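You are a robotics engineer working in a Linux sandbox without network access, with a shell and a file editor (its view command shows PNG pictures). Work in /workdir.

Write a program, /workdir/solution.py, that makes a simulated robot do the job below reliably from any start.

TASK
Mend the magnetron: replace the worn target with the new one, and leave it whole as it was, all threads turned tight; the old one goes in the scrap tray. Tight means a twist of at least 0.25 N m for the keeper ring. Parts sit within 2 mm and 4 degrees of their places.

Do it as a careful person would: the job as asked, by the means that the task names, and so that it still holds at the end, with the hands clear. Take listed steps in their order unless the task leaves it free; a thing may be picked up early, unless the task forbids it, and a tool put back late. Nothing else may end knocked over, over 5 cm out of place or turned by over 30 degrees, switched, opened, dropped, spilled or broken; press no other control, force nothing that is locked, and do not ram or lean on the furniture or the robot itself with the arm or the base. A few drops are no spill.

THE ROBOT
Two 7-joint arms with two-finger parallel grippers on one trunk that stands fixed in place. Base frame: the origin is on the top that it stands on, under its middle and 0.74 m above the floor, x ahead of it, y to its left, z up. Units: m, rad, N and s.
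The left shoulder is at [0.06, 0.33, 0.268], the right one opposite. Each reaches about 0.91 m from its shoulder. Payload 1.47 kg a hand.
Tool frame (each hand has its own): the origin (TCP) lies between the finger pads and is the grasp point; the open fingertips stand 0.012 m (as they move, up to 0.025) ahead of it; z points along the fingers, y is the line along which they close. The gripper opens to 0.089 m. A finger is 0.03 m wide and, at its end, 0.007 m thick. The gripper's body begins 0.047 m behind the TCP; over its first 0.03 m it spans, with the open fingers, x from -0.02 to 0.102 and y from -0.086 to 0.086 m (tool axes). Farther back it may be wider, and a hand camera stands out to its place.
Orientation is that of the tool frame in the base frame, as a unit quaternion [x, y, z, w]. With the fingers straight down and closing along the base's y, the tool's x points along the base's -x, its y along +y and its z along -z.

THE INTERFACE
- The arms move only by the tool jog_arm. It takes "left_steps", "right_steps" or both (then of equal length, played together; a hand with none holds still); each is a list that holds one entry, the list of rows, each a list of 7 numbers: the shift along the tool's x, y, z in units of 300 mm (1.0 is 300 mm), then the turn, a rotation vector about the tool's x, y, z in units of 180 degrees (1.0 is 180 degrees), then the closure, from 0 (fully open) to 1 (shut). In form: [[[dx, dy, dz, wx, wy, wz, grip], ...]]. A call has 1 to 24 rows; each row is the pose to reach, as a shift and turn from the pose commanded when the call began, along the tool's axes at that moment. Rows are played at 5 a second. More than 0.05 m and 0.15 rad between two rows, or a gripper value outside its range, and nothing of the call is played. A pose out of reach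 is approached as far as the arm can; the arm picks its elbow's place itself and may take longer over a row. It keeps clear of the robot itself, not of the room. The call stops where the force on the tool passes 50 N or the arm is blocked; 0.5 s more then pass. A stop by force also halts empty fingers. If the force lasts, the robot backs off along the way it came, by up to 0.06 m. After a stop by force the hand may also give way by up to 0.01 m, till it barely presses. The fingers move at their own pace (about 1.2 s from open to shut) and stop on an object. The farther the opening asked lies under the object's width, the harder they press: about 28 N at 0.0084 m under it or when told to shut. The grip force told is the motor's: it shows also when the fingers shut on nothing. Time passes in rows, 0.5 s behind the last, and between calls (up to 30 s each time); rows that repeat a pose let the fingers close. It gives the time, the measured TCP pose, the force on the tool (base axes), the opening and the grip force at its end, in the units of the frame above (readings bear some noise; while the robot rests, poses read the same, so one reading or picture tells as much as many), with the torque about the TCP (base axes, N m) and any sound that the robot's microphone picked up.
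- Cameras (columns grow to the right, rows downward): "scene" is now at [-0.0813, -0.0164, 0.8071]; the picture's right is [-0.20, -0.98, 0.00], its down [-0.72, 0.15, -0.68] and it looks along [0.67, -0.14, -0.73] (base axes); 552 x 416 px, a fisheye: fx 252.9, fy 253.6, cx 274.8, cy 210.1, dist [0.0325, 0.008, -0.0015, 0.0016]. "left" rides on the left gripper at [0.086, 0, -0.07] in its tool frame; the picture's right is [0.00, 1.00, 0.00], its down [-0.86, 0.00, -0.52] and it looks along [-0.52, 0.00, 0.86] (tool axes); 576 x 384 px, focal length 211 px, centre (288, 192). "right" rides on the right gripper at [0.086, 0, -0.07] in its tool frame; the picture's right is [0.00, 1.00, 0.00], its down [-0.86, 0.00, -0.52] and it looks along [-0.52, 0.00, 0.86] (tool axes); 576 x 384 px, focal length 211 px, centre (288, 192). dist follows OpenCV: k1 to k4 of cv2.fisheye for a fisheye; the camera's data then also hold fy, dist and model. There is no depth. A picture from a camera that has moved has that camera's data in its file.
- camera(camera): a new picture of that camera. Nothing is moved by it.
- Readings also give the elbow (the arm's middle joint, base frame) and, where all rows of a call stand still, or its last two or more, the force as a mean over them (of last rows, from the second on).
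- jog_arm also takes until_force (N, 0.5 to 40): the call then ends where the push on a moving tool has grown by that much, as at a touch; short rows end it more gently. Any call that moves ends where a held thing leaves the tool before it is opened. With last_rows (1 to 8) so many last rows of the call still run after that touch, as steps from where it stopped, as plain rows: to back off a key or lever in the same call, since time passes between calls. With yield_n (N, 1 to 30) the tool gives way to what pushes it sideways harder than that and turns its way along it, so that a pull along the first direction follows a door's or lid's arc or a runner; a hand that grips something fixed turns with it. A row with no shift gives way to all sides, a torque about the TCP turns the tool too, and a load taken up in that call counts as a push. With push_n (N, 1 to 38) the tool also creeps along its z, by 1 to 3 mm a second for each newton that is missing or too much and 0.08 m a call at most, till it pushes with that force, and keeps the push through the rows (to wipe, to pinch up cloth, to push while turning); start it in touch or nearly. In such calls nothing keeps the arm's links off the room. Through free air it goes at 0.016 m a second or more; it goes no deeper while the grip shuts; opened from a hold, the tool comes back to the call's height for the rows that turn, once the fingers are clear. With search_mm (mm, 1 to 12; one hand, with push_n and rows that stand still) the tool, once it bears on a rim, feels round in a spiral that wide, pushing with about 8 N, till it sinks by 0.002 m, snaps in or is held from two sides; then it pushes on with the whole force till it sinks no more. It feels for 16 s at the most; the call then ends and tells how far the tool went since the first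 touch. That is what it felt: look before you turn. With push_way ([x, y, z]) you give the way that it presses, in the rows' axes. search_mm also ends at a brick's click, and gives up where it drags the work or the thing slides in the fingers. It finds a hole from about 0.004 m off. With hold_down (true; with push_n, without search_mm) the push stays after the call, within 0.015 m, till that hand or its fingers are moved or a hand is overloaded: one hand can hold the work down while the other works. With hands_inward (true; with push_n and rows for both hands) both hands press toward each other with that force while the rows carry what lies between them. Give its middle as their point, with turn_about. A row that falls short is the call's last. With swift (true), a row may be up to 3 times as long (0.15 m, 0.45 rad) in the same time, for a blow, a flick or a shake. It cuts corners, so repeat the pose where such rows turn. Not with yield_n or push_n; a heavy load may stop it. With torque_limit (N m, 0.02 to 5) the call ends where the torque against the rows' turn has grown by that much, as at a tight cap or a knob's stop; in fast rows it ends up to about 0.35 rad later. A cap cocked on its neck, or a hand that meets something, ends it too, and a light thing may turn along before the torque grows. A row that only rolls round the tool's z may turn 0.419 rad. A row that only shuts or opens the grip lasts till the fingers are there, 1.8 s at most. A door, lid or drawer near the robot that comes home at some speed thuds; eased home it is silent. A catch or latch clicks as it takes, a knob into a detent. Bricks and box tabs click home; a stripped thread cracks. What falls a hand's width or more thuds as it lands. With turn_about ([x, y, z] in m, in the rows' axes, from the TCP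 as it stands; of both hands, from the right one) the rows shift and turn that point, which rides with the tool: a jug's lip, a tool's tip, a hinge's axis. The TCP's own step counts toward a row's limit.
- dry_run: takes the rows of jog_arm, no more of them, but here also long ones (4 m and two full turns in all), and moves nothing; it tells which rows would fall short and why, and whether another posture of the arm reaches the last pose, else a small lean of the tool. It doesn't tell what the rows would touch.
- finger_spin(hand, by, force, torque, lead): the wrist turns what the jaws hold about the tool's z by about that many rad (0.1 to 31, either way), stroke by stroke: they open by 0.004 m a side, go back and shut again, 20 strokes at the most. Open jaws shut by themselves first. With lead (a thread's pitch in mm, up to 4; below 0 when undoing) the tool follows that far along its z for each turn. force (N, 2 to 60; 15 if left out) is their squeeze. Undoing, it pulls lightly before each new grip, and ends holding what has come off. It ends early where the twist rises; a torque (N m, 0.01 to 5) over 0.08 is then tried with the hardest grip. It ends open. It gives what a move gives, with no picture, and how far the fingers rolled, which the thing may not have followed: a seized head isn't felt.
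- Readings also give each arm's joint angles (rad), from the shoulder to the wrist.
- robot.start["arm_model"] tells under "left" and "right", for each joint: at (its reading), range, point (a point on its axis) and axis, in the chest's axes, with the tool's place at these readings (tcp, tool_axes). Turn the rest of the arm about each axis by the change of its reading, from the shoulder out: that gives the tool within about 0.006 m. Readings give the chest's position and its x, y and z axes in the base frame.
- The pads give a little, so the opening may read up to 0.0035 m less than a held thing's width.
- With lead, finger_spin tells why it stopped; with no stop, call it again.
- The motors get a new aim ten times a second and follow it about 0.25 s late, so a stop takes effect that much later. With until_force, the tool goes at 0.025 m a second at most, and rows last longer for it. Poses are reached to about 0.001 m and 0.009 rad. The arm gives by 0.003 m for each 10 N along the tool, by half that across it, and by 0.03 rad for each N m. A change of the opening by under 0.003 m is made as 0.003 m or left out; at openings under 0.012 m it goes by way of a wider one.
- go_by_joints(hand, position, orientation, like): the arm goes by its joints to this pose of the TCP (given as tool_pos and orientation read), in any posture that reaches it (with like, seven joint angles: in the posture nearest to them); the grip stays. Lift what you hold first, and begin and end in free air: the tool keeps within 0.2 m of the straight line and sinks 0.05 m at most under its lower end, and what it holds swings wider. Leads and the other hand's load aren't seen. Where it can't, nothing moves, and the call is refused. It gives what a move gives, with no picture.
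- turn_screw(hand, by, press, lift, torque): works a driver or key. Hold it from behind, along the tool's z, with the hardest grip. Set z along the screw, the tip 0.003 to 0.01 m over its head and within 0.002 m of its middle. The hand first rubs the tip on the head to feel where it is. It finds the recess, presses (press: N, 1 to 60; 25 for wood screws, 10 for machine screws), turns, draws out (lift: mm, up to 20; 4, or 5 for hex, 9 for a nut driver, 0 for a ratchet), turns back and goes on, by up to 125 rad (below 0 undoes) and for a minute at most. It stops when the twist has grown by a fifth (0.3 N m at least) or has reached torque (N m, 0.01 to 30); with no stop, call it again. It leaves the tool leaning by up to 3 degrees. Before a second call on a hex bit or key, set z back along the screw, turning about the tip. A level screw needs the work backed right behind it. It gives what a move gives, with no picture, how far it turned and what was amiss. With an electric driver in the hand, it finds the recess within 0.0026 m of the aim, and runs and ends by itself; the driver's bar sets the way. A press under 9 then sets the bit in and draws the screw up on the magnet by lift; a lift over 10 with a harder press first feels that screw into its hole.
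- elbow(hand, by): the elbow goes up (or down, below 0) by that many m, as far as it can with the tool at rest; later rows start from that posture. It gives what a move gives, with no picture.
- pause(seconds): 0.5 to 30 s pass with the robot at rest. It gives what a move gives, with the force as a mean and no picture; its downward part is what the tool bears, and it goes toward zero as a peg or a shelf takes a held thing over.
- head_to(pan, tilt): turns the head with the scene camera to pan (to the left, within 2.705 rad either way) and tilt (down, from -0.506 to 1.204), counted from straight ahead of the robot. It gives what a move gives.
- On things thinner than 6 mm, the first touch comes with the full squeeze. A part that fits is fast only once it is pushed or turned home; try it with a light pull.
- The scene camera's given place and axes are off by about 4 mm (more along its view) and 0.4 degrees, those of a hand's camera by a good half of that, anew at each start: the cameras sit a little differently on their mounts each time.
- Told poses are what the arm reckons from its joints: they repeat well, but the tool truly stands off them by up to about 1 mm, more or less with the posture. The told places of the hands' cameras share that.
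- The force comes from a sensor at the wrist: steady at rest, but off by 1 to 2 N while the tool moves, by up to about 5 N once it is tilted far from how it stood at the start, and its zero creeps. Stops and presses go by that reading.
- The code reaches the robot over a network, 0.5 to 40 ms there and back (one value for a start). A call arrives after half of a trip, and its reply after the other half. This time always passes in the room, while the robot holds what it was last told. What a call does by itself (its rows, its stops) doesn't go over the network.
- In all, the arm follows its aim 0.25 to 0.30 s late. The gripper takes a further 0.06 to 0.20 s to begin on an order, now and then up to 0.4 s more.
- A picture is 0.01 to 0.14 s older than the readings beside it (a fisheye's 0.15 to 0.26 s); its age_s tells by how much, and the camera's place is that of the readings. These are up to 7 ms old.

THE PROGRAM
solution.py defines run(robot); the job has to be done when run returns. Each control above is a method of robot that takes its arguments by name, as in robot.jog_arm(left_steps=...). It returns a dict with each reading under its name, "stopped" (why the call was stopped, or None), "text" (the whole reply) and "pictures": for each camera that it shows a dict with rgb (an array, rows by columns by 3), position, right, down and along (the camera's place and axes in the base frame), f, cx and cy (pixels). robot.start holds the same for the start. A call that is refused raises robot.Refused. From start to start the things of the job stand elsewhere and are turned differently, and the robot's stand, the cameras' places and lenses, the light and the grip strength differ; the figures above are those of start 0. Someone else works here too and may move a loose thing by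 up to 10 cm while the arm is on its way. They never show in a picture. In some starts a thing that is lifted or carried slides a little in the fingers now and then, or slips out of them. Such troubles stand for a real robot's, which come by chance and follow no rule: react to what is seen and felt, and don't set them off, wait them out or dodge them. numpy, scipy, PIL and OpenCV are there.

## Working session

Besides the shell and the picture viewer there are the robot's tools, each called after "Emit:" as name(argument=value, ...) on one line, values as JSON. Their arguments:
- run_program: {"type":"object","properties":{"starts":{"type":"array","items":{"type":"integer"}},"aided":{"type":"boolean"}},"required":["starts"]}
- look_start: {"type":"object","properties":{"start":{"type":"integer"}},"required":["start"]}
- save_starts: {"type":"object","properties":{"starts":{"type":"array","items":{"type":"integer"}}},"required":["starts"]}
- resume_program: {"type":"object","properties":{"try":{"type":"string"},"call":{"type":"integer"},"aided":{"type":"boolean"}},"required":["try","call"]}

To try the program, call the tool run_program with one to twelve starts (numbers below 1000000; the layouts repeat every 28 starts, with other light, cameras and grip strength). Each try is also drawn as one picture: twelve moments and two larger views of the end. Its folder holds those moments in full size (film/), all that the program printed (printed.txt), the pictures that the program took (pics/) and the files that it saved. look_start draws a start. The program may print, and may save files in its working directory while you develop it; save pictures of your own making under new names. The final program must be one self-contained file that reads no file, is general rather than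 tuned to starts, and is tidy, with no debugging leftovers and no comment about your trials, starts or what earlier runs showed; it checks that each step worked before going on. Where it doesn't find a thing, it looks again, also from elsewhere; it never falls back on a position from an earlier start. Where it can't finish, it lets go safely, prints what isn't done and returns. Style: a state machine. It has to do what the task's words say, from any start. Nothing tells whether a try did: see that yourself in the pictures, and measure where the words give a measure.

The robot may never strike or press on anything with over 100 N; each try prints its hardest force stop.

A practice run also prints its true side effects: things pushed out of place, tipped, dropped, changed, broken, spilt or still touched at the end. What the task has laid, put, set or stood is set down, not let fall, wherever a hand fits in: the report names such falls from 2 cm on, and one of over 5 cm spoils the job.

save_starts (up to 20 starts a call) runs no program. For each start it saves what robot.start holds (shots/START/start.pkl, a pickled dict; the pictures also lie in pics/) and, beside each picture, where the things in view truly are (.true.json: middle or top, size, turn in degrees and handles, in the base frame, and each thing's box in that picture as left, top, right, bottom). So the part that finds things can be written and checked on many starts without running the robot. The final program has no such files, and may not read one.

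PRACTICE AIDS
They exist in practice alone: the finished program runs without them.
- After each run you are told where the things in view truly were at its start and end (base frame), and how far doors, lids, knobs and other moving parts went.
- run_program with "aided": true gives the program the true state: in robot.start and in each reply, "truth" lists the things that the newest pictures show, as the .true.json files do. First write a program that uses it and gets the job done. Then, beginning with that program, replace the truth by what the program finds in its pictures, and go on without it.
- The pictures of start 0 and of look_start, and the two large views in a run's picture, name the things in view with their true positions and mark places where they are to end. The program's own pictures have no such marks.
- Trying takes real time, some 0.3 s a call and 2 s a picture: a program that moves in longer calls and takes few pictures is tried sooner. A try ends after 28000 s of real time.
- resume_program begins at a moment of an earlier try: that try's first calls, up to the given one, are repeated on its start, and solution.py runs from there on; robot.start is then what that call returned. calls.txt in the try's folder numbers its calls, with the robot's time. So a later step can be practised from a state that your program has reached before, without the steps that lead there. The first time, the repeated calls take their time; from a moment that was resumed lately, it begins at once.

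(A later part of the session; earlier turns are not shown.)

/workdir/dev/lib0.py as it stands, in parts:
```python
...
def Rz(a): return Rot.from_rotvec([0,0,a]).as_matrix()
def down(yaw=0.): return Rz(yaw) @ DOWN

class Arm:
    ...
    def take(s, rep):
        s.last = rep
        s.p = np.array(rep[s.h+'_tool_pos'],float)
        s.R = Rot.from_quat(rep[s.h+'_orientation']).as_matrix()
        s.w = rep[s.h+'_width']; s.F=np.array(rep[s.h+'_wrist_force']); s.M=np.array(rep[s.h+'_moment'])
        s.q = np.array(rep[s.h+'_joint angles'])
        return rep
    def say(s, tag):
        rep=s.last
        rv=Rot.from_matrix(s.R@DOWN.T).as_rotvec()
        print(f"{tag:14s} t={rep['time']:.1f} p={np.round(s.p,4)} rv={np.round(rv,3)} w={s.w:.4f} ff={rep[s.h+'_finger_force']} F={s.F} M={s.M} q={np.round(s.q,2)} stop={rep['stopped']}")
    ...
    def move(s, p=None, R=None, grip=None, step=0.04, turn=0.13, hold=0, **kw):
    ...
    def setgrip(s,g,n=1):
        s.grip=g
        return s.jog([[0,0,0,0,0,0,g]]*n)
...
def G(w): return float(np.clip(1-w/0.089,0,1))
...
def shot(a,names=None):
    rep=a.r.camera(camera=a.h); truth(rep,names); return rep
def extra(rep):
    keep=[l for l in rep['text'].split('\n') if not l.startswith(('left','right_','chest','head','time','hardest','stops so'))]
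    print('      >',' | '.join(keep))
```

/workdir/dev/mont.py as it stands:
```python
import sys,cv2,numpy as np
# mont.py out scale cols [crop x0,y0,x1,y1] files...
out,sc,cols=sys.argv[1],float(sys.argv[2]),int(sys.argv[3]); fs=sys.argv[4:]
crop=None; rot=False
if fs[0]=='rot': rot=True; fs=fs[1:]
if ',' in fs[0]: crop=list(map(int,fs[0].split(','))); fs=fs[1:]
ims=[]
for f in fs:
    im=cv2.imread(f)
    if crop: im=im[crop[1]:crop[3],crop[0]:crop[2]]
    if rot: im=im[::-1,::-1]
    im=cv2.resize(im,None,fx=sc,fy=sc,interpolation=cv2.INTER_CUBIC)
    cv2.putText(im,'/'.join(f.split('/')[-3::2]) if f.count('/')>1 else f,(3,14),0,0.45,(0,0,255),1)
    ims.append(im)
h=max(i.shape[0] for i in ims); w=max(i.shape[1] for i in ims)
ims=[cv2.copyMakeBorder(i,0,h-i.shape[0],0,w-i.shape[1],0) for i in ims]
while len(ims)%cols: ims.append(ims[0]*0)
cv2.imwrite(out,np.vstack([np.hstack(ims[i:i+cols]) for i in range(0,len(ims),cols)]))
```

```bash
cd /workdir; grep -v "  T " runs/005_start0/printed.txt | cut -c1-220; grep "'dust cover'" runs/005_start0/printed.txt | head -4; P=runs/005_start0/pics; python3 dev/mont.py v/a.png 1.3 2 $P/0[0-9][1-9]_right.png $P/0[1-9]0_right.png
```

```text
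above          t=2.0 p=[ 0.5096 -0.1904  0.1996] rv=[-0.002  0.004 -0.002] w=0.0501 ff=0.1 F=[ 0.  -0.7  0.1] M=[0.09 0.   0.  ] q=[-1.45 -0.65  1.52  2.04  0.69  1.24  2.93] stop=None
      > right joints allow a turn about the tool's z of: [0.349, -6.283]
at knob        t=3.8 p=[ 0.5103 -0.1895  0.1187] rv=[0. 0. 0.] w=0.0501 ff=0.0 F=[ 0.   0.  -0.1] M=[-0.01  0.01  0.01] q=[-1.56 -0.7   1.72  2.13  0.83  1.06  2.86] stop=None
gripped        t=5.4 p=[ 0.5105 -0.1899  0.1188] rv=[ 0.    -0.006  0.006] w=0.0220 ff=27.9 F=[ 0.1 -0.1  0. ] M=[0.02 0.02 0.  ] q=[-1.55 -0.7   1.71  2.14  0.83  1.05  2.85] stop=None
      > right joints allow a turn about the tool's z of: [0.349, -6.283]
lift3          t=6.8 p=[ 0.5108 -0.1898  0.1223] rv=[ 0.    -0.006  0.006] w=0.0220 ff=27.9 F=[ 0.   0.2 -0.2] M=[-0.03 -0.02 -0.02] q=[-1.55 -0.7   1.7   2.14  0.82  1.06  2.86] stop=None
      > right joints allow a turn about the tool's z of: [0.349, -6.283]
lift13         t=8.3 p=[ 0.5103 -0.1896  0.1318] rv=[ 0.    -0.006  0.006] w=0.0220 ff=27.9 F=[-0.1 -0.1 -0.4] M=[ 0.01 -0.02  0.  ] q=[-1.53 -0.7   1.68  2.13  0.8   1.08  2.87] stop=None
      > right joints allow a turn about the tool's z of: [0.349, -6.283]
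lift           t=9.3 p=[ 0.5106 -0.19    0.1827] rv=[-0.002 -0.006  0.006] w=0.0220 ff=28.1 F=[ 0.1  0.  -0.6] M=[ 0.01  0.   -0.01] q=[-1.46 -0.66  1.55  2.07  0.72  1.19  2.91] stop=None
over           t=11.3 p=[ 0.2593 -0.1894  0.1795] rv=[ 0.006 -0.004  0.   ] w=0.0220 ff=27.9 F=[0.  0.2 0.2] M=[-0.02  0.    0.  ] q=[-0.46 -1.28  0.86  2.76  0.82  1.53  2.97] stop=None
      > right joints allow a turn about the tool's z of: [0.175, -6.283]
low            t=12.5 p=[ 0.2596 -0.1901  0.1006] rv=[ 0.002  0.004 -0.002] w=0.0220 ff=27.4 F=[ 0.3  0.  -0.1] M=[-0.02  0.    0.01] q=[-0.43 -1.21  1.13  2.89  1.06  1.33  2.95] stop=None
      > right hand out of reach, approached as far as the arm can: row 3 (row 3: the arm would meet the robot's body; short by 0.014 m and 0.0 rad) | right joints allow a turn about the tool's z of: [0.0, -6.283]
touch          t=16.4 p=[ 0.2602 -0.1898  0.0807] rv=[ 0.     0.004 -0.002] w=0.0220 ff=28.3 F=[ 0.  -0.1 -0.4] M=[ 0.03 -0.01  0.01] q=[-0.3  -0.94  1.09  2.93  0.97  1.05  3.06] stop=None
      > right hand out of reach, approached as far as the arm can: row 2 (row 2: the arm would meet the robot's body; short by 0.004 m and 0.0 rad) | right joints allow a turn about the tool's z of: [0.0, 0.0]
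open           t=17.8 p=[ 0.2602 -0.1898  0.0807] rv=[ 0.     0.004 -0.002] w=0.0497 ff=0.1 F=[-0.1 -0.1 -0.3] M=[ 0.02 -0.02  0.  ] q=[-0.3  -0.94  1.09  2.93  0.97  1.05  3.06] stop=None
at shield      t=24.0 p=[ 0.51   -0.1893  0.0851] rv=[ 0.     0.002 -0.004] w=0.0888 ff=0.1 F=[-0.1 -0.3 -0.2] M=[ 0.05 -0.02 -0.01] q=[-1.59 -0.86  1.74  2.14  1.    1.09  2.77] stop=None
gripped        t=26.1 p=[ 0.5099 -0.1891  0.0853] rv=[ 0.     0.002 -0.004] w=0.0580 ff=27.4 F=[ 0.  -0.1  0.2] M=[ 0.02  0.02 -0.01] q=[-1.58 -0.86  1.74  2.14  1.    1.09  2.77] stop=None
      > right joints allow a turn about the tool's z of: [0.349, -6.283]
pull           t=28.7 p=[ 0.5096 -0.189   0.0945] rv=[ 0.002  0.002 -0.002] w=0.0580 ff=27.0 F=[ 0.1 -0.2 -0.8] M=[ 0.04  0.01 -0.02] q=[-1.57 -0.85  1.72  2.14  0.98  1.11  2.78] stop=None
      > right joints allow a turn about the tool's z of: [0.349, -6.283]
     T {'name': 'dust cover', 'centre': [0.51, -0.19, 0.095], 'size': [0.056, 0.056, 0.025], 'yaw': 0.0, 'tilt': 0, 'foot_top_z': [0.082, 0.107]}
     T {'name': 'dust cover', 'centre': [0.51, -0.19, 0.158], 'size': [0.056, 0.056, 0.025], 'yaw': 0.0, 'tilt': 0, 'foot_top_z': [0.146, 0.171]}
     T {'name': 'dust cover', 'centre': [0.26, -0.189, 0.021], 'size': [0.056, 0.056, 0.025], 'yaw': 0.0, 'tilt': 0, 'foot_top_z': [0.008, 0.033]}
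     T {'name': 'dust cover', 'centre': [0.26, -0.189, 0.021], 'size': [0.056, 0.056, 0.025], 'yaw': 0.0, 'tilt': 0, 'foot_top_z': [0.008, 0.033]}
```

View /workdir/v/a.png

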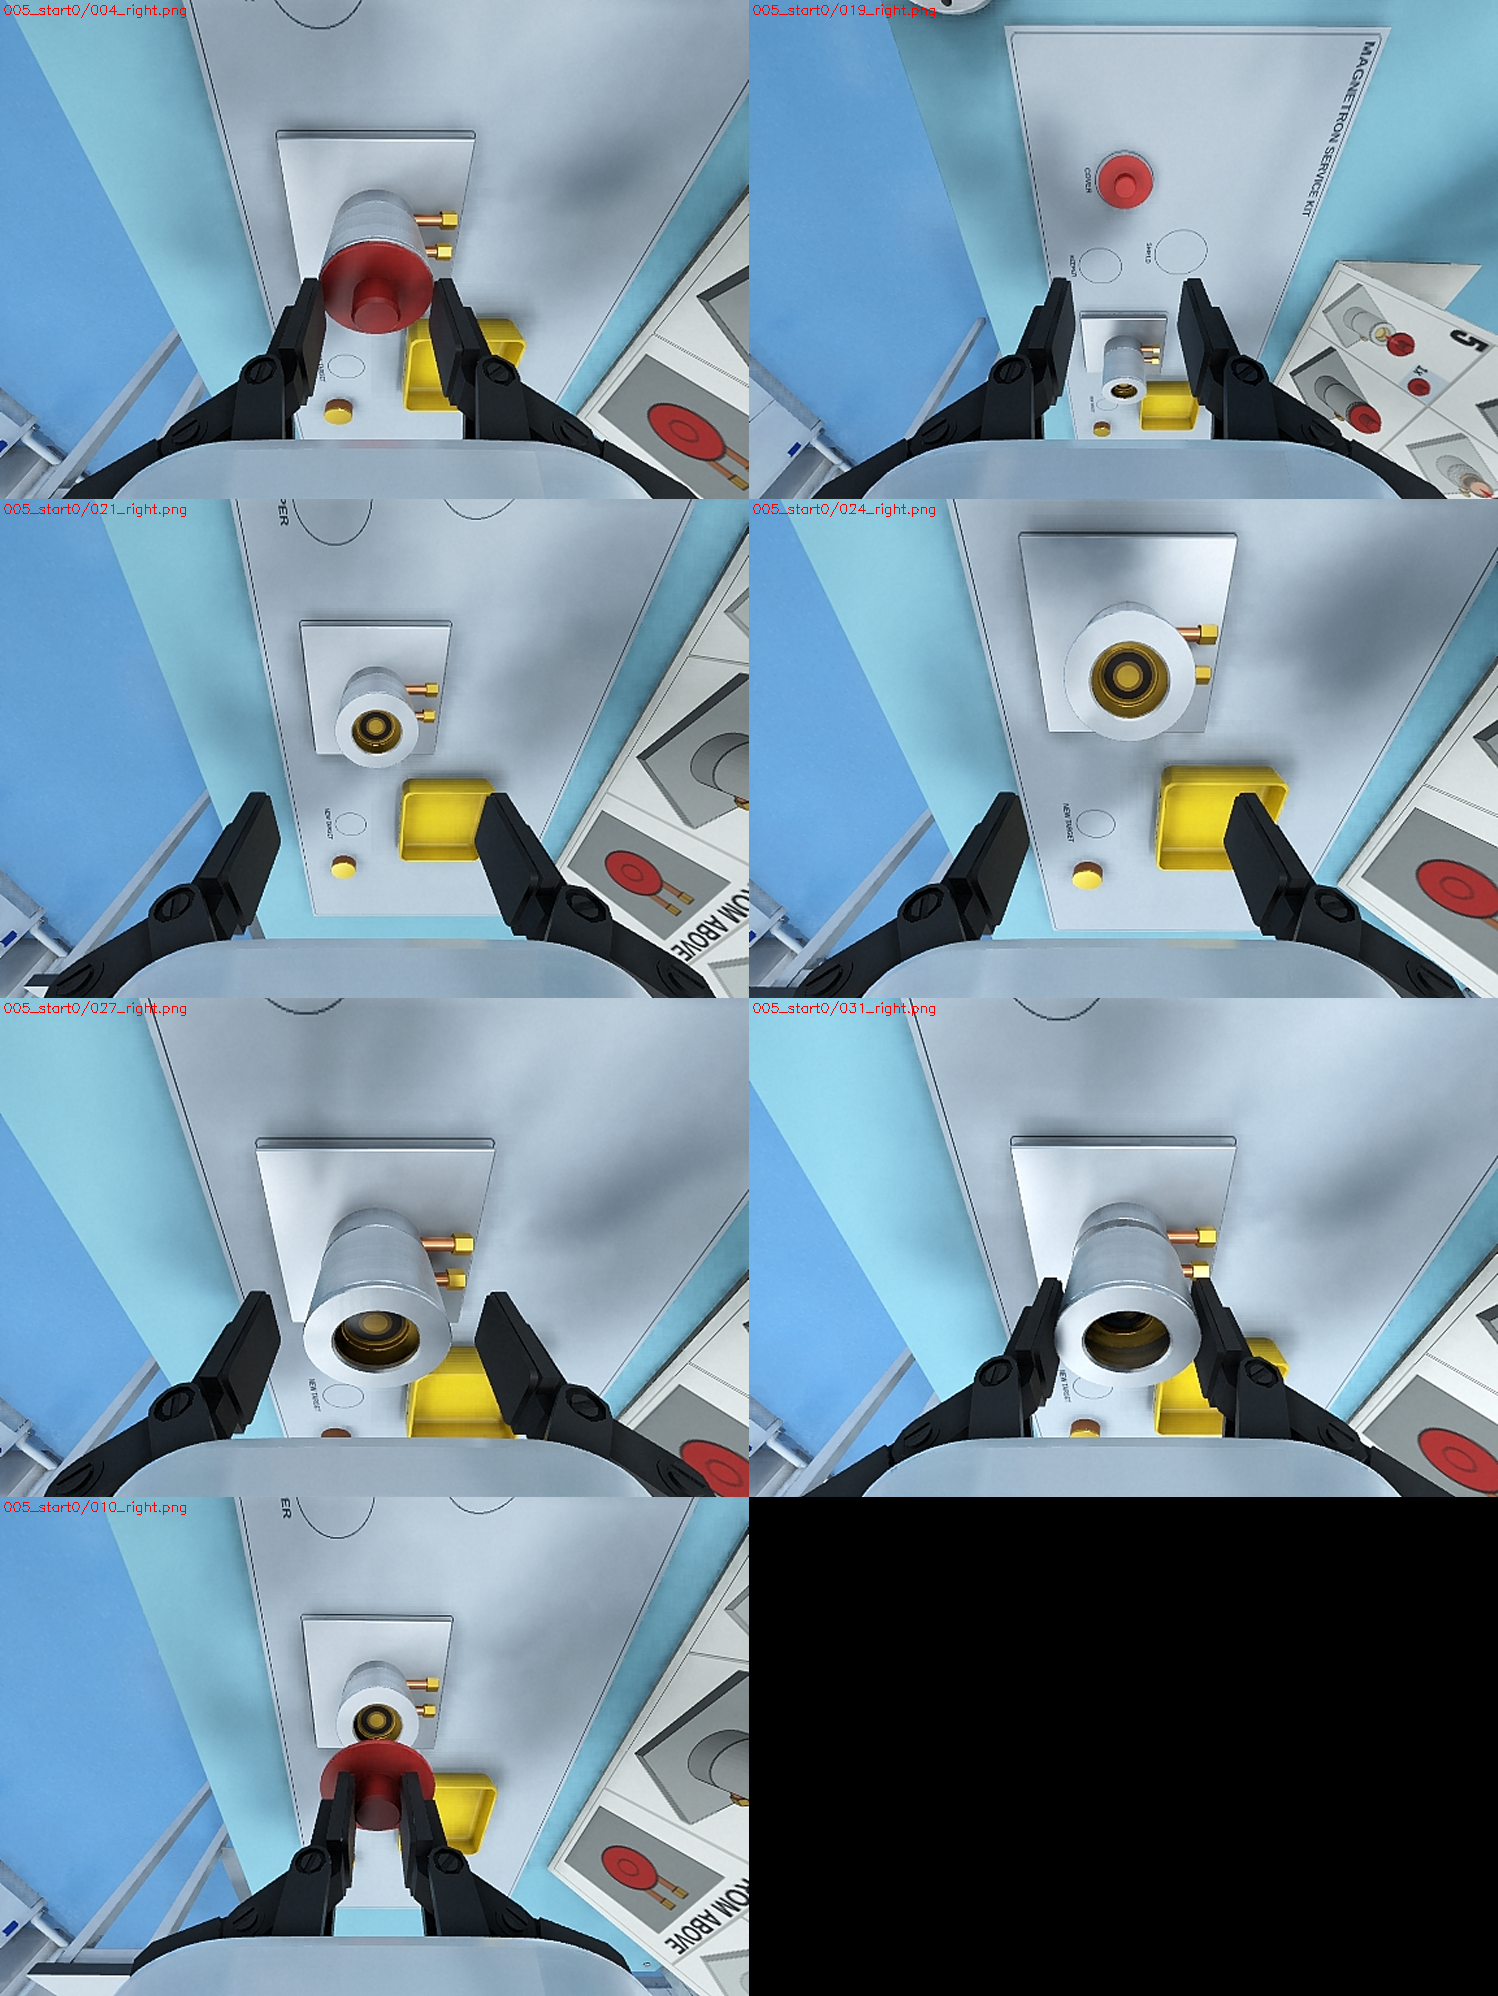

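```bash
cd /workdir; cat > dev/e3.py <<'E'
def run(robot):
    a=Arm(robot,'right'); a.grip=1
    M=np.array([0.51,-0.19,0]); Z=np.array([0,0,1.])
    a.move(M+0.15*Z,down(0),step=0.01); a.say('up')
    S=M+[-0.16,0.07,0]
    Y=np.pi/2
    a.move(S+0.16*Z,down(Y)); a.say('over'); extra(a.last)
    a.move(S+0.06*Z,down(Y)); a.say('low'); extra(a.last)
    a.move(S+0.04*Z,down(Y),step=0.001,until_force=3); a.say('touch'); extra(a.last)
    a.setgrip(0); a.say('open')
    a.move(a.p+0.12*Z); shot(a,['shield'])
    a.move(M+0.15*Z,down(Y)); a.say('view'); shot(a,['keeper','worn'])
    a.move(M+0.11*Z+[0,0.04,0],down(Y)); a.say('view'); shot(a,['keeper','worn'])
    a.move(M+0.11*Z+[0,-0.05,0],down(Y)); a.say('view'); shot(a,['keeper','worn'])
    a.move(M+0.12*Z,down(Y),grip=G(0.06))
    a.move(M+0.086*Z,down(Y)); a.say('at ring'); shot(a,['keeper'])
    a.setgrip(1.0); a.say('gripped'); extra(a.last); shot(a,['keeper'])
    for k in range(8):
        a.move(a.p,Rz(0.1)@a.R,turn=0.05); a.say('turn'); extra(a.last); 
    shot(a,['keeper','magnetron'])
E
cat dev/lib0.py dev/e3.py > solution.py
```

```text
(no output)
```

Emit:
resume_program(try="runs/005_start0", call=26, aided=true)

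```text
start 0: the program ran to its end; ended at 56 s after 27 calls; force stops 0; side effects: sh keeper is still touched; picture: runs/006_start0/film.png
truly, at the start (base frame, m): new target middle [0.754, -0.232, 0.015], turned 1.0 degrees; ground shield middle [0.51, -0.19, 0.065], turned 0.0 degrees; dust cover middle [0.51, -0.19, 0.095], turned 0.0 degrees; scrap top [0.66, -0.11, 0.012], turned 0.0 degrees; magnetron leaflet middle [0.577, 0.17, 0.133], turned -2.0 degrees; grey kit board middle [0.51, -0.13, 0.004], turned 0.0 degrees; magnetron middle [0.51, -0.19, 0.038], turned 0.0 degrees; scrap tray middle [0.66, -0.11, 0.022], turned 0.0 degrees
truly, at the end (base frame, m): ground shield middle [0.35, -0.119, 0.031], turned 90.0 degrees; dust cover middle [0.26, -0.189, 0.021], turned 0.0 degrees; keeper ring middle [0.51, -0.19, 0.07], turned 46.0 degrees; worn target middle [0.51, -0.19, 0.071], turned 0.0 degrees; scrap top [0.66, -0.11, 0.012], turned 0.0 degrees; magnetron middle [0.51, -0.19, 0.038], turned 0.0 degrees; grey kit board middle [0.51, -0.13, 0.004], turned 0.0 degrees; scrap tray middle [0.66, -0.11, 0.022], turned 0.0 degrees; magnetron leaflet middle [0.577, 0.17, 0.133], turned -2.0 degrees
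02  0.002  1.668] w=0.0476 ff=27.4 F=[ 2.1 -0.5 -0.2] M=[ 0.01 -0.1  -0.04] q=[-1.75 -0.5   2.    2.18  0.62  0.84  1.33] stop=None
      > right joints allow a turn about the tool's z of: [1.92, -4.712]
turn           t=49.5 p=[ 0.5099 -0.1901  0.0856] rv=[-0.002  0.002  1.766] w=0.0476 ff=26.7 F=[ 2.7 -0.1 -0.1] M=[ 0.   -0.14  0.02] q=[-1.76 -0.48  2.02  2.19  0.6   0.83  1.25] stop=None
      > right joints allow a turn about the tool's z of: [2.094, -4.712]
turn           t=50.7 p=[ 0.5099 -0.1901  0.0855] rv=[-0.002  0.002  1.867] w=0.0476 ff=27.5 F=[0.3 0.1 1. ] M=[-0.1   0.37 -0.03] q=[-1.78 -0.46  2.05  2.19  0.57  0.82  1.17] stop=None
      > right joints allow a turn about the tool's z of: [2.269, -4.538]
turn           t=51.6 p=[ 0.5099 -0.1901  0.0855] rv=[-0.005  0.002  1.967] w=0.0476 ff=26.9 F=[0.3 0.2 1.1] M=[-0.13  0.35 -0.03] q=[-1.79 -0.45  2.06  2.19  0.56  0.81  1.08] stop=None
      > right joints allow a turn about the tool's z of: [2.269, -4.538]
turn           t=52.6 p=[ 0.5099 -0.1901  0.0855] rv=[-5.000e-03  2.000e-03  2.071e+00] w=0.0476 ff=27.7 F=[-0.2  0.1  0.9] M=[-0.15  0.29 -0.02] q=[-1.81 -0.44  2.07  2.19  0.54  0.8   0.99] stop=None
      > right joints allow a turn about the tool's z of: [2.443, -4.363]
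turn           t=53.7 p=[ 0.5099 -0.1901  0.0855] rv=[-2.000e-03  5.000e-03  2.174e+00] w=0.0476 ff=27.6 F=[-0.2 -0.6 -0.2] M=[ 0.16 -0.26 -0.03] q=[-1.82 -0.43  2.09  2.2   0.52  0.8   0.89] stop=None
      > right joints allow a turn about the tool's z of: [2.443, -4.189]
turn           t=54.7 p=[ 0.5098 -0.1901  0.0855] rv=[-0.005  0.003  2.268] w=0.0476 ff=27.2 F=[ 1.4 -0.1 -0.1] M=[ 0.   -0.15  0.04] q=[-1.83 -0.42  2.1   2.2   0.51  0.79  0.81] stop=None
      > right joints allow a turn about the tool's z of: [2.618, -4.189]
turn           t=55.9 p=[ 0.5098 -0.1901  0.0855] rv=[-0.005  0.003  2.368] w=0.0476 ff=27.1 F=[-0.4 -0.3 -0.1] M=[ 0.17 -0.3   0.  ] q=[-1.86 -0.4   2.13  2.2   0.48  0.78  0.73] stop=None
      > right joints allow a turn about the tool's z of: [2.618, -4.014]
     T {'name': 'keeper ring', 'centre': [0.51, -0.19, 0.07], 'size': [0.048, 0.048, 0.02], 'yaw': 46.0, 'tilt': 0, 'foot_top_z': [0.06, 0.08]}
     T {'name': 'magnetron', 'centre': [0.51, -0.19, 0.038], 'size': [0.12, 0.12, 0.06], 'yaw': 0.0, 'tilt': 0, 'foot_top_z': [0.008, 0.068]}
     T {'name': 'magnetron leaflet', 'centre': [0.577, 0.17, 0.133], 'size': [0.42, 0.193, 0.265], 'yaw': -2.0, 'tilt': 0, 'foot_top_z': [0.0, 0.265]}
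```

```bash
cd /workdir; cut -c1-220 runs/006_start0/printed.txt | head -32; cat runs/006_start0/calls.txt | tail -5; P=runs/006_start0/pics; ls $P; python3 dev/mont.py v/a.png 2.2 3 180,80,400,340 $(ls $P/*_right.png | tail -6)
```

```text
up             t=30.5 p=[ 0.5098 -0.1898  0.1507] rv=[ 0.     0.002 -0.002] w=0.0580 ff=27.1 F=[ 0.2  0.  -0.9] M=[-0.02  0.02 -0.02] q=[-1.5  -0.8   1.58  2.09  0.88  1.21  2.82] stop=None
over           t=33.6 p=[ 0.3498 -0.1206  0.1591] rv=[-0.002 -0.002  1.574] w=0.0580 ff=27.4 F=[ 0.   0.1 -0.7] M=[ 0.03  0.   -0.01] q=[-0.59 -0.69  1.13  2.5   0.7   1.1   1.63] stop=None
      > right joints allow a turn about the tool's z of: [1.571, -5.236]
low            t=34.8 p=[ 0.3504 -0.1199  0.0606] rv=[ 0.002 -0.002  1.574] w=0.0580 ff=27.0 F=[ 0.   0.  -0.7] M=[0.01 0.   0.01] q=[-0.86 -0.52  1.55  2.59  0.83  0.75  1.59] stop=None
      > right joints allow a turn about the tool's z of: [1.745, -5.061]
touch          t=37.5 p=[ 0.3503 -0.12    0.0516] rv=[ 0.002 -0.002  1.574] w=0.0580 ff=27.2 F=[0.2 0.1 0.4] M=[-0.05  0.06  0.  ] q=[-0.9  -0.51  1.61  2.59  0.84  0.72  1.58] stop=stopped in row 11 (right hand): the fo
      > right joints allow a turn about the tool's z of: [1.745, -5.236] | stopped in row 11 (right hand): the force on the tool changed by as much as was asked; the commanded pose now lies on the row's line, as far alon
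open           t=38.9 p=[ 0.3503 -0.12    0.0516] rv=[ 0.002 -0.002  1.574] w=0.0888 ff=0.1 F=[ 0.2 -0.2  0.3] M=[0.02 0.01 0.01] q=[-0.9  -0.51  1.61  2.59  0.84  0.72  1.58] stop=None
     T {'name': 'ground shield', 'centre': [0.35, -0.119, 0.031], 'size': [0.058, 0.058, 0.046], 'yaw': 90.0, 'tilt': 0, 'foot_top_z': [0.008, 0.054]}
view           t=41.6 p=[ 0.5096 -0.1899  0.1503] rv=[-0.002  0.009  1.574] w=0.0888 ff=0.0 F=[ 0.2  0.  -0.1] M=[ 0.    0.   -0.01] q=[-1.58 -0.4   1.8   2.13  0.46  0.97  1.53] stop=None
     T {'name': 'keeper ring', 'centre': [0.51, -0.19, 0.07], 'size': [0.048, 0.048, 0.02], 'yaw': 0.0, 'tilt': 0, 'foot_top_z': [0.06, 0.08]}
     T {'name': 'worn target', 'centre': [0.51, -0.19, 0.07], 'size': [0.033, 0.033, 0.013], 'yaw': 0.0, 'tilt': 0, 'foot_top_z': [0.064, 0.077]}
view           t=42.8 p=[ 0.5107 -0.1498  0.1094] rv=[-0.002 -0.002  1.564] w=0.0888 ff=0.1 F=[ 0.1 -0.2 -0.3] M=[0.02 0.01 0.  ] q=[-1.66 -0.5   1.96  2.12  0.6   0.91  1.53] stop=None
     T {'name': 'keeper ring', 'centre': [0.51, -0.19, 0.07], 'size': [0.048, 0.048, 0.02], 'yaw': 0.0, 'tilt': 0, 'foot_top_z': [0.06, 0.08]}
     T {'name': 'worn target', 'centre': [0.51, -0.19, 0.07], 'size': [0.033, 0.033, 0.013], 'yaw': 0.0, 'tilt': 0, 'foot_top_z': [0.064, 0.077]}
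view           t=43.9 p=[ 0.5098 -0.2399  0.1099] rv=[ 0.002 -0.002  1.572] w=0.0888 ff=0.1 F=[-0.1  0.2 -0.3] M=[-0.04 -0.01  0.  ] q=[-1.72 -0.42  1.87  2.22  0.55  0.86  1.37] stop=None
     T {'name': 'keeper ring', 'centre': [0.51, -0.19, 0.07], 'size': [0.048, 0.048, 0.02], 'yaw': 0.0, 'tilt': 0, 'foot_top_z': [0.06, 0.08]}
     T {'name': 'worn target', 'centre': [0.51, -0.19, 0.07], 'size': [0.033, 0.033, 0.013], 'yaw': 0.0, 'tilt': 0, 'foot_top_z': [0.064, 0.077]}
at ring        t=45.9 p=[ 0.5094 -0.1902  0.0854] rv=[0.002 0.004 1.571] w=0.0601 ff=0.1 F=[ 0.   0.  -0.2] M=[-0.02  0.    0.  ] q=[-1.74 -0.51  1.99  2.18  0.64  0.85  1.42] stop=None
     T {'name': 'keeper ring', 'centre': [0.51, -0.19, 0.07], 'size': [0.048, 0.048, 0.02], 'yaw': 0.0, 'tilt': 0, 'foot_top_z': [0.06, 0.08]}
gripped        t=47.6 p=[ 0.5099 -0.1902  0.0856] rv=[0.    0.002 1.571] w=0.0476 ff=27.6 F=[ 0.3 -0.2  0.8] M=[0.02 0.37 0.01] q=[-1.74 -0.51  1.99  2.18  0.64  0.84  1.42] stop=None
      > right joints allow a turn about the tool's z of: [1.92, -4.887]
     T {'name': 'keeper ring', 'centre': [0.51, -0.19, 0.07], 'size': [0.048, 0.048, 0.02], 'yaw': 0.0, 'tilt': 0, 'foot_top_z': [0.06, 0.08]}
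turn           t=48.6 p=[ 0.5099 -0.1901  0.0856] rv=[-0.002  0.002  1.668] w=0.0476 ff=27.4 F=[ 2.1 -0.5 -0.2] M=[ 0.01 -0.1  -0.04] q=[-1.75 -0.5   2.    2.18  0.62  0.84  1.33] stop=None
      > right joints allow a turn about the tool's z of: [1.92, -4.712]
turn           t=49.5 p=[ 0.5099 -0.1901  0.0856] rv=[-0.002  0.002  1.766] w=0.0476 ff=26.7 F=[ 2.7 -0.1 -0.1] M=[ 0.   -0.14  0.02] q=[-1.76 -0.48  2.02  2.19  0.6   0.83  1.25] stop=None
      > right joints allow a turn about the tool's z of: [2.094, -4.712]
turn           t=50.7 p=[ 0.5099 -0.1901  0.0855] rv=[-0.002  0.002  1.867] w=0.0476 ff=27.5 F=[0.3 0.1 1. ] M=[-0.1   0.37 -0.03] q=[-1.78 -0.46  2.05  2.19  0.57  0.82  1.17] stop=None
      > right joints allow a turn about the tool's z of: [2.269, -4.538]
turn           t=51.6 p=[ 0.5099 -0.1901  0.0855] rv=[-0.005  0.002  1.967] w=0.0476 ff=26.9 F=[0.3 0.2 1.1] M=[-0.13  0.35 -0.03] q=[-1.79 -0.45  2.06  2.19  0.56  0.81  1.08] stop=None
      > right joints allow a turn about the tool's z of: [2.269, -4.538]
turn           t=52.6 p=[ 0.5099 -0.1901  0.0855] rv=[-5.000e-03  2.000e-03  2.071e+00] w=0.0476 ff=27.7 F=[-0.2  0.1  0.9] M=[-0.15  0.29 -0.02] q=[-1.81 -0.44  2.07  2.19  0.54  0.8   0.99] stop=None
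49 52.6 s jog_arm
50 53.7 s jog_arm
51 54.7 s jog_arm
52 55.9 s jog_arm
53 55.9 s camera
032_right.json
032_right.png
041_right.json
041_right.png
043_right.json
043_right.png
045_right.json
045_right.png
047_right.json
047_right.png
051_right.json
051_right.png
053_right.json
053_right.png
063_right.json
063_right.png
```

View /workdir/v/a.png

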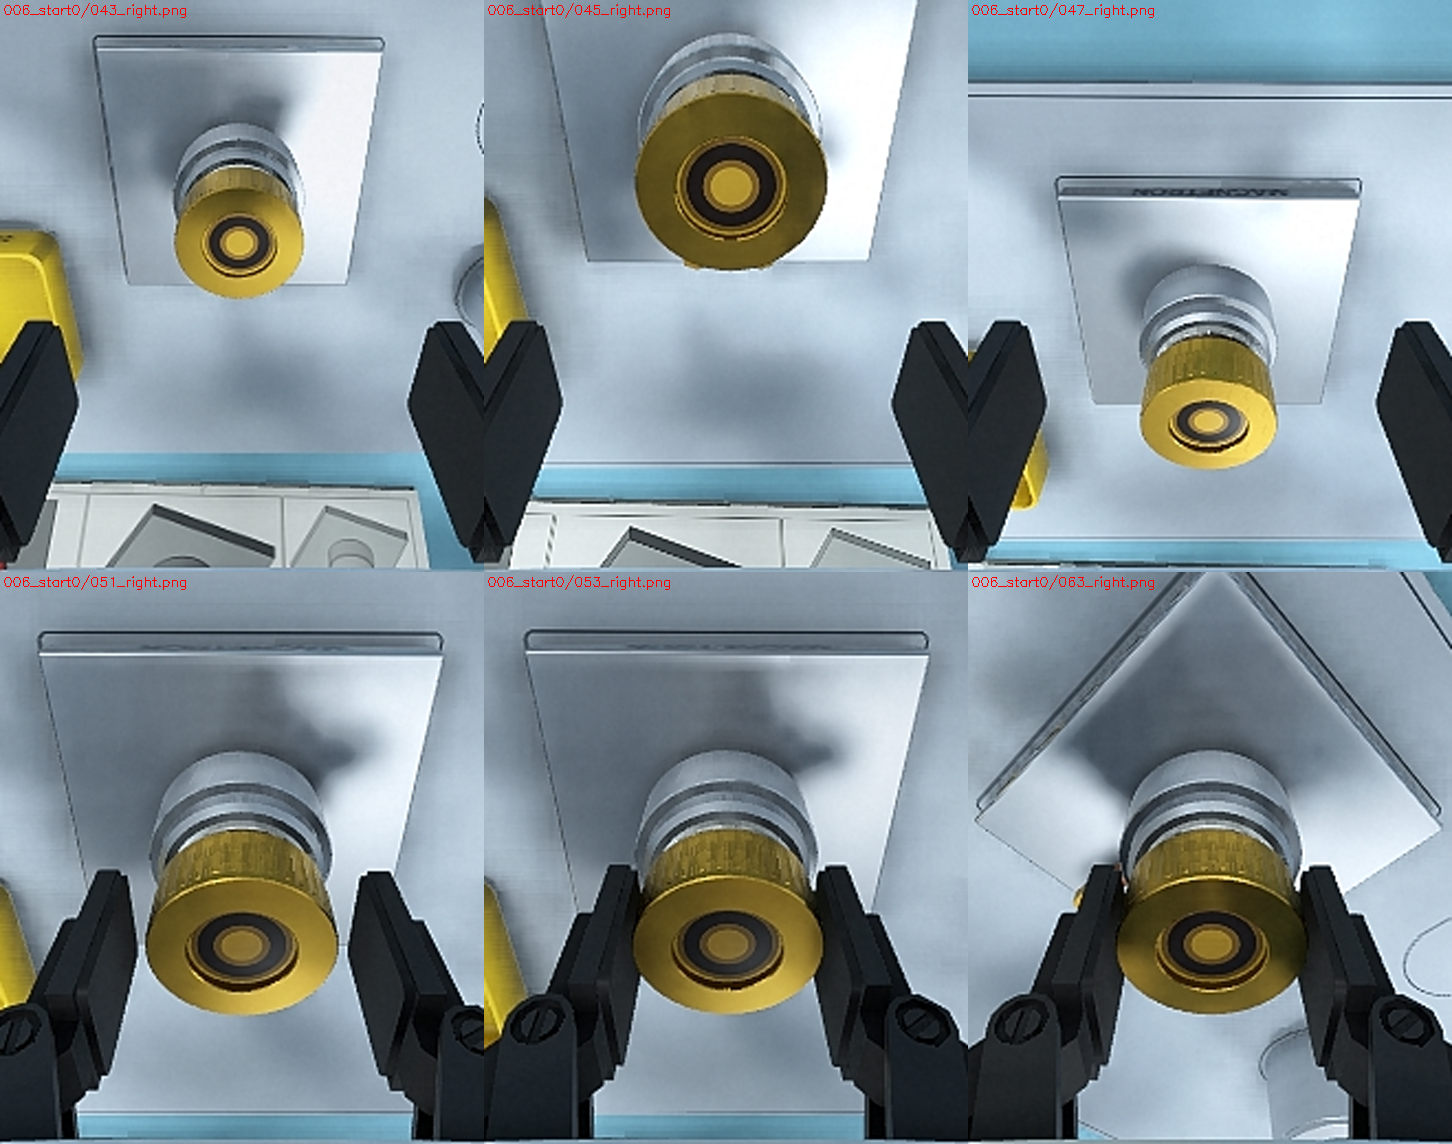

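```bash
cd /workdir; cat > dev/e4.py <<'E'
def run(robot):
    a=Arm(robot,'right'); a.grip=1
    M=np.array([0.51,-0.19,0]); Z=np.array([0,0,1.])
    for k in range(5):
        rep=a.take(robot.finger_spin(hand='right',by=-3.14,force=20,lead=-1.5)); a.say('spin'); extra(rep); print([k for k in rep if not k.startswith(('left','right'))])
        shot(a,['keeper','worn'])
        if a.w<0.05: break
E
cat dev/lib0.py dev/e4.py > solution.py
```

```text
(no output)
```

Emit:
resume_program(try="runs/006_start0", call=44, aided=true)

```text
start 0: the program ran to its end; ended at 168 s after 10 calls; force stops 0; side effects: none; picture: runs/007_start0/film.png
truly, at the start (base frame, m): new target middle [0.754, -0.232, 0.015], turned 1.0 degrees; ground shield middle [0.51, -0.19, 0.065], turned 0.0 degrees; dust cover middle [0.51, -0.19, 0.095], turned 0.0 degrees; scrap top [0.66, -0.11, 0.012], turned 0.0 degrees; magnetron leaflet middle [0.577, 0.17, 0.133], turned -2.0 degrees; grey kit board middle [0.51, -0.13, 0.004], turned 0.0 degrees; magnetron middle [0.51, -0.19, 0.038], turned 0.0 degrees; scrap tray middle [0.66, -0.11, 0.022], turned 0.0 degrees
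truly, at the end (base frame, m): new target middle [0.754, -0.232, 0.015], turned 1.0 degrees; ground shield middle [0.35, -0.119, 0.031], turned 90.0 degrees; dust cover middle [0.26, -0.189, 0.021], turned 0.0 degrees; keeper ring middle [0.51, -0.19, 0.074], turned 179.0 degrees; worn target middle [0.51, -0.19, 0.071], turned 0.0 degrees; scrap top [0.66, -0.11, 0.012], turned 0.0 degrees; magnetron middle [0.51, -0.19, 0.038], turned 0.0 degrees; grey kit board middle [0.51, -0.13, 0.004], turned 0.0 degrees; scrap tray middle [0.66, -0.11, 0.022], turned 0.0 degrees; magnetron leaflet middle [0.577, 0.17, 0.133], turned -2.0 degrees
5 -0.01] q=[-2.05 -0.32  2.33  2.2   0.32  0.75 -2.54] stop=None
      > fingers rolled: -3.142 | strokes: 2
['stopped', 'text', 'time', 'chest position', 'chest axes', 'head pan, tilt', 'fingers rolled', 'strokes', 'truth', 'pictures']
     T {'name': 'keeper ring', 'centre': [0.51, -0.19, 0.071], 'size': [0.048, 0.048, 0.02], 'yaw': 0.0, 'tilt': 0, 'foot_top_z': [0.061, 0.081]}
     T {'name': 'worn target', 'centre': [0.51, -0.19, 0.071], 'size': [0.033, 0.033, 0.013], 'yaw': 0.0, 'tilt': 0, 'foot_top_z': [0.064, 0.077]}
spin           t=108.1 p=[ 0.5097 -0.19    0.0876] rv=[-0.008 -0.006 -0.528] w=0.0709 ff=0.1 F=[ 0.1  0.  -0.4] M=[-0.02 -0.01  0.01] q=[-1.91 -0.36  2.19  2.2   0.41  0.77 -2.6 ] stop=None
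      > fingers rolled: -3.142 | strokes: 3
['stopped', 'text', 'time', 'chest position', 'chest axes', 'head pan, tilt', 'fingers rolled', 'strokes', 'truth', 'pictures']
     T {'name': 'keeper ring', 'centre': [0.51, -0.19, 0.072], 'size': [0.048, 0.048, 0.02], 'yaw': 179.0, 'tilt': 0, 'foot_top_z': [0.062, 0.082]}
     T {'name': 'worn target', 'centre': [0.51, -0.19, 0.071], 'size': [0.033, 0.033, 0.013], 'yaw': 0.0, 'tilt': 0, 'foot_top_z': [0.064, 0.077]}
spin           t=137.9 p=[ 0.5104 -0.1906  0.0875] rv=[ 0.    -0.006 -0.522] w=0.0709 ff=0.0 F=[ 0.   0.3 -0.1] M=[-0.04  0.    0.  ] q=[-1.87 -0.38  2.14  2.2   0.46  0.77 -2.65] stop=None
      > fingers rolled: -3.142 | strokes: 3
['stopped', 'text', 'time', 'chest position', 'chest axes', 'head pan, tilt', 'fingers rolled', 'strokes', 'truth', 'pictures']
     T {'name': 'keeper ring', 'centre': [0.51, -0.19, 0.073], 'size': [0.048, 0.048, 0.02], 'yaw': -1.0, 'tilt': 0, 'foot_top_z': [0.063, 0.083]}
     T {'name': 'worn target', 'centre': [0.51, -0.19, 0.071], 'size': [0.033, 0.033, 0.013], 'yaw': 0.0, 'tilt': 0, 'foot_top_z': [0.064, 0.077]}
spin           t=167.7 p=[ 0.5098 -0.1903  0.0886] rv=[ 0.002 -0.012 -0.518] w=0.0709 ff=0.0 F=[-0.2  0.3  0. ] M=[-0.04 -0.03 -0.01] q=[-1.83 -0.39  2.11  2.21  0.48  0.78 -2.67] stop=None
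      > fingers rolled: -3.142 | strokes: 3
['stopped', 'text', 'time', 'chest position', 'chest axes', 'head pan, tilt', 'fingers rolled', 'strokes', 'truth', 'pictures']
     T {'name': 'keeper ring', 'centre': [0.51, -0.19, 0.074], 'size': [0.048, 0.048, 0.02], 'yaw': 179.0, 'tilt': 0, 'foot_top_z': [0.064, 0.084]}
     T {'name': 'worn target', 'centre': [0.51, -0.19, 0.071], 'size': [0.033, 0.033, 0.013], 'yaw': 0.0, 'tilt': 0, 'foot_top_z': [0.064, 0.077]}
```

```bash
cd /workdir; head -8 runs/007_start0/printed.txt | cut -c1-250; tail -3 runs/007_start0/calls.txt; cat > dev/e5.py <<'E'
def run(robot):
    a=Arm(robot,'right'); a.grip=1
    M=np.array([0.51,-0.19,0]); Z=np.array([0,0,1.])
    for k in range(4):
        rep=a.take(robot.finger_spin(hand='right',by=-6.28,force=20,lead=-1.5)); a.say('spin'); extra(rep)
        shot(a,['keeper','worn'])
        if a.w<0.05: break
    else: return
    a.move(a.p+0.03*Z,step=0.003,until_force=8); a.say('lift'); shot(a,['keeper','worn'])
    K=M+[-0.14,-0.03,0]; Y=np.pi/2
    a.move(K+0.13*Z,down(Y)); a.say('over'); extra(a.last)
    a.move(K+0.045*Z,down(Y)); a.say('low'); extra(a.last)
    a.move(K+0.025*Z,down(Y),step=0.001,until_force=3); a.say('touch'); extra(a.last)
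    a.setgrip(G(0.065)); a.say('open')
    a.move(a.p+0.05*Z); shot(a,['keeper'])
    a.move(K+0.14*Z); 
    a.move(M+0.13*Z,down(Y)); a.say('view'); shot(a,['keeper','worn'])
    a.move(M+0.11*Z+[0,0.04,0],down(Y)); a.say('view'); shot(a,['worn'])
    a.move(M+0.095*Z,down(Y),grip=G(0.05)); a.say('view'); shot(a,['worn'])
    a.setgrip(1.0); a.say('gripped'); extra(a.last); shot(a,['worn'])
    a.move(a.p+0.02*Z,step=0.002,until_force=8); a.say('lift'); shot(a,['worn'])
    T=np.array([0.66,-0.11,0])
    a.move(T+0.12*Z); a.move(T+0.055*Z); a.say('low'); shot(a,['worn'])
    a.move(T+0.03*Z,step=0.001,until_force=3); a.say('touch'); extra(a.last)
    a.setgrip(G(0.045)); a.say('open'); shot(a,['worn'])
    a.move(T+0.13*Z);shot(a,['worn'])
    a.move(M+0.13*Z,down(Y),grip=0); a.say('view'); shot(a,['worn'])
    a.move(M+0.09*Z+[0,0.05,0],down(Y)); a.say('view'); shot(a,['worn'])
    a.move(M+0.085*Z+[0,0.0,0],down(Y)); a.say('view'); shot(a,['worn'])
    a.move(M+0.085*Z+[0,-0.05,0],down(Y)); a.say('view'); shot(a,['worn'])
E
cat dev/lib0.py dev/e5.py > solution.py
```

```text
spin           t=58.3 p=[ 0.5102 -0.1902  0.0859] rv=[-0.009  0.004 -1.571] w=0.0709 ff=0.0 F=[ 0.1 -0.2 -0.1] M=[0.01 0.   0.01] q=[-2.1  -0.3   2.39  2.2   0.3   0.75 -1.49] stop=None
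      > fingers rolled: -3.142 | strokes: 2
['stopped', 'text', 'time', 'chest position', 'chest axes', 'head pan, tilt', 'fingers rolled', 'strokes', 'truth', 'pictures']
     T {'name': 'keeper ring', 'centre': [0.51, -0.19, 0.071], 'size': [0.048, 0.048, 0.02], 'yaw': 180.0, 'tilt': 0, 'foot_top_z': [0.061, 0.081]}
     T {'name': 'worn target', 'centre': [0.51, -0.19, 0.071], 'size': [0.033, 0.033, 0.013], 'yaw': 0.0, 'tilt': 0, 'foot_top_z': [0.064, 0.077]}
spin           t=77.6 p=[ 0.5097 -0.19    0.0865] rv=[-0.012  0.004 -0.526] w=0.0709 ff=0.1 F=[ 0.3  0.  -0.2] M=[-0.01  0.05 -0.01] q=[-2.05 -0.32  2.33  2.2   0.32  0.75 -2.54] stop=None
      > fingers rolled: -3.142 | strokes: 2
['stopped', 'text', 'time', 'chest position', 'chest axes', 'head pan, tilt', 'fingers rolled', 'strokes', 'truth', 'pictures']
52 137.9 s camera
53 167.7 s finger_spin
54 167.7 s camera
```

Emit:
resume_program(try="runs/007_start0", call=54, aided=true)

```text
start 0: the program ran to its end; ended at 346 s after 103 calls; force stops 0; side effects: none; picture: runs/008_start0/film.png
truly, at the start (base frame, m): new target middle [0.754, -0.232, 0.015], turned 1.0 degrees; ground shield middle [0.51, -0.19, 0.065], turned 0.0 degrees; dust cover middle [0.51, -0.19, 0.095], turned 0.0 degrees; scrap top [0.66, -0.11, 0.012], turned 0.0 degrees; magnetron leaflet middle [0.577, 0.17, 0.133], turned -2.0 degrees; grey kit board middle [0.51, -0.13, 0.004], turned 0.0 degrees; magnetron middle [0.51, -0.19, 0.038], turned 0.0 degrees; scrap tray middle [0.66, -0.11, 0.022], turned 0.0 degrees
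truly, at the end (base frame, m): ground shield middle [0.35, -0.12, 0.031], turned 90.0 degrees; dust cover middle [0.26, -0.189, 0.021], turned 0.0 degrees; keeper ring middle [0.346, -0.209, 0.018], turned -112.0 degrees; worn target middle [0.51, -0.19, 0.071], turned -26.0 degrees; scrap top [0.66, -0.11, 0.012], turned 0.0 degrees; magnetron middle [0.51, -0.19, 0.038], turned 1.0 degrees; grey kit board middle [0.51, -0.13, 0.004], turned 0.0 degrees; scrap tray middle [0.66, -0.11, 0.022], turned 0.0 degrees; magnetron leaflet middle [0.577, 0.17, 0.133], turned -2.0 degrees
1], 'size': [0.033, 0.033, 0.013], 'yaw': 1.0, 'tilt': 0, 'foot_top_z': [0.064, 0.077]}
touch          t=340.0 p=[ 0.4913 -0.166   0.0896] rv=[0.004 0.191 1.148] w=0.0000 ff=22.9 F=[-2.2  2.1  0.4] M=[0.   0.03 0.01] q=[-0.68  1.87  1.96  1.95 -1.61  2.18 -3.06] stop=stopped in row 4 (right hand): the force on the tool changed by as much as was asked; the commanded pose now lies on the row's line, as far along as the tool got
      > right joints allow a turn about the tool's z of: [6.109, 0.0] | stopped in row 4 (right hand): the force on the tool changed by as much as was asked; the commanded pose now lies on the row's line, as far along as the tool got
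open           t=341.6 p=[ 0.4912 -0.1655  0.0897] rv=[-0.002  0.188  1.15 ] w=0.0464 ff=0.1 F=[-3.3  2.6  2.3] M=[-0.03 -0.02 -0.01] q=[-0.68  1.85  1.95  1.95 -1.59  2.16 -3.05] stop=None
     T {'name': 'worn target', 'centre': [0.512, -0.191, 0.075], 'size': [0.033, 0.033, 0.013], 'yaw': -2.0, 'tilt': 20, 'foot_top_z': [0.062, 0.089]}
     T {'name': 'worn target', 'centre': [0.512, -0.191, 0.075], 'size': [0.033, 0.033, 0.013], 'yaw': -3.0, 'tilt': 20, 'foot_top_z': [0.062, 0.089]}
view           t=343.6 p=[ 0.4934 -0.1671  0.0897] rv=[-0.002  0.186  1.143] w=0.0892 ff=0.7 F=[0.  0.5 1.7] M=[-0.09 -0.03  0.01] q=[-0.69  1.85  1.95  1.95 -1.59  2.16 -3.05] stop=None
     T {'name': 'worn target', 'centre': [0.51, -0.19, 0.071], 'size': [0.033, 0.033, 0.013], 'yaw': -26.0, 'tilt': 0, 'foot_top_z': [0.064, 0.077]}
view           t=344.4 p=[ 0.4934 -0.1672  0.089 ] rv=[0.    0.186 1.143] w=0.0888 ff=0.1 F=[ 0.2  0.4 -0.4] M=[-0.07  0.03  0.01] q=[-0.69  1.85  1.95  1.95 -1.59  2.16 -3.06] stop=None
     T {'name': 'worn target', 'centre': [0.51, -0.19, 0.071], 'size': [0.033, 0.033, 0.013], 'yaw': -26.0, 'tilt': 0, 'foot_top_z': [0.064, 0.077]}
view           t=345.2 p=[ 0.4934 -0.1671  0.0891] rv=[0.    0.186 1.143] w=0.0888 ff=0.0 F=[ 0.1  0.4 -0.2] M=[-0.07  0.02  0.01] q=[-0.69  1.85  1.95  1.95 -1.6   2.16 -3.06] stop=None
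     T {'name': 'worn target', 'centre': [0.51, -0.19, 0.071], 'size': [0.033, 0.033, 0.013], 'yaw': -26.0, 'tilt': 0, 'foot_top_z': [0.064, 0.077]}
view           t=346.0 p=[ 0.4934 -0.1672  0.0891] rv=[0.    0.186 1.143] w=0.0888 ff=0.0 F=[ 0.1  0.5 -0.1] M=[-0.08  0.    0.02] q=[-0.69  1.85  1.95  1.95 -1.59  2.16 -3.06] stop=None
     T {'name': 'worn target', 'centre': [0.51, -0.19, 0.071], 'size': [0.033, 0.033, 0.013], 'yaw': -26.0, 'tilt': 0, 'foot_top_z': [0.064, 0.077]}
```

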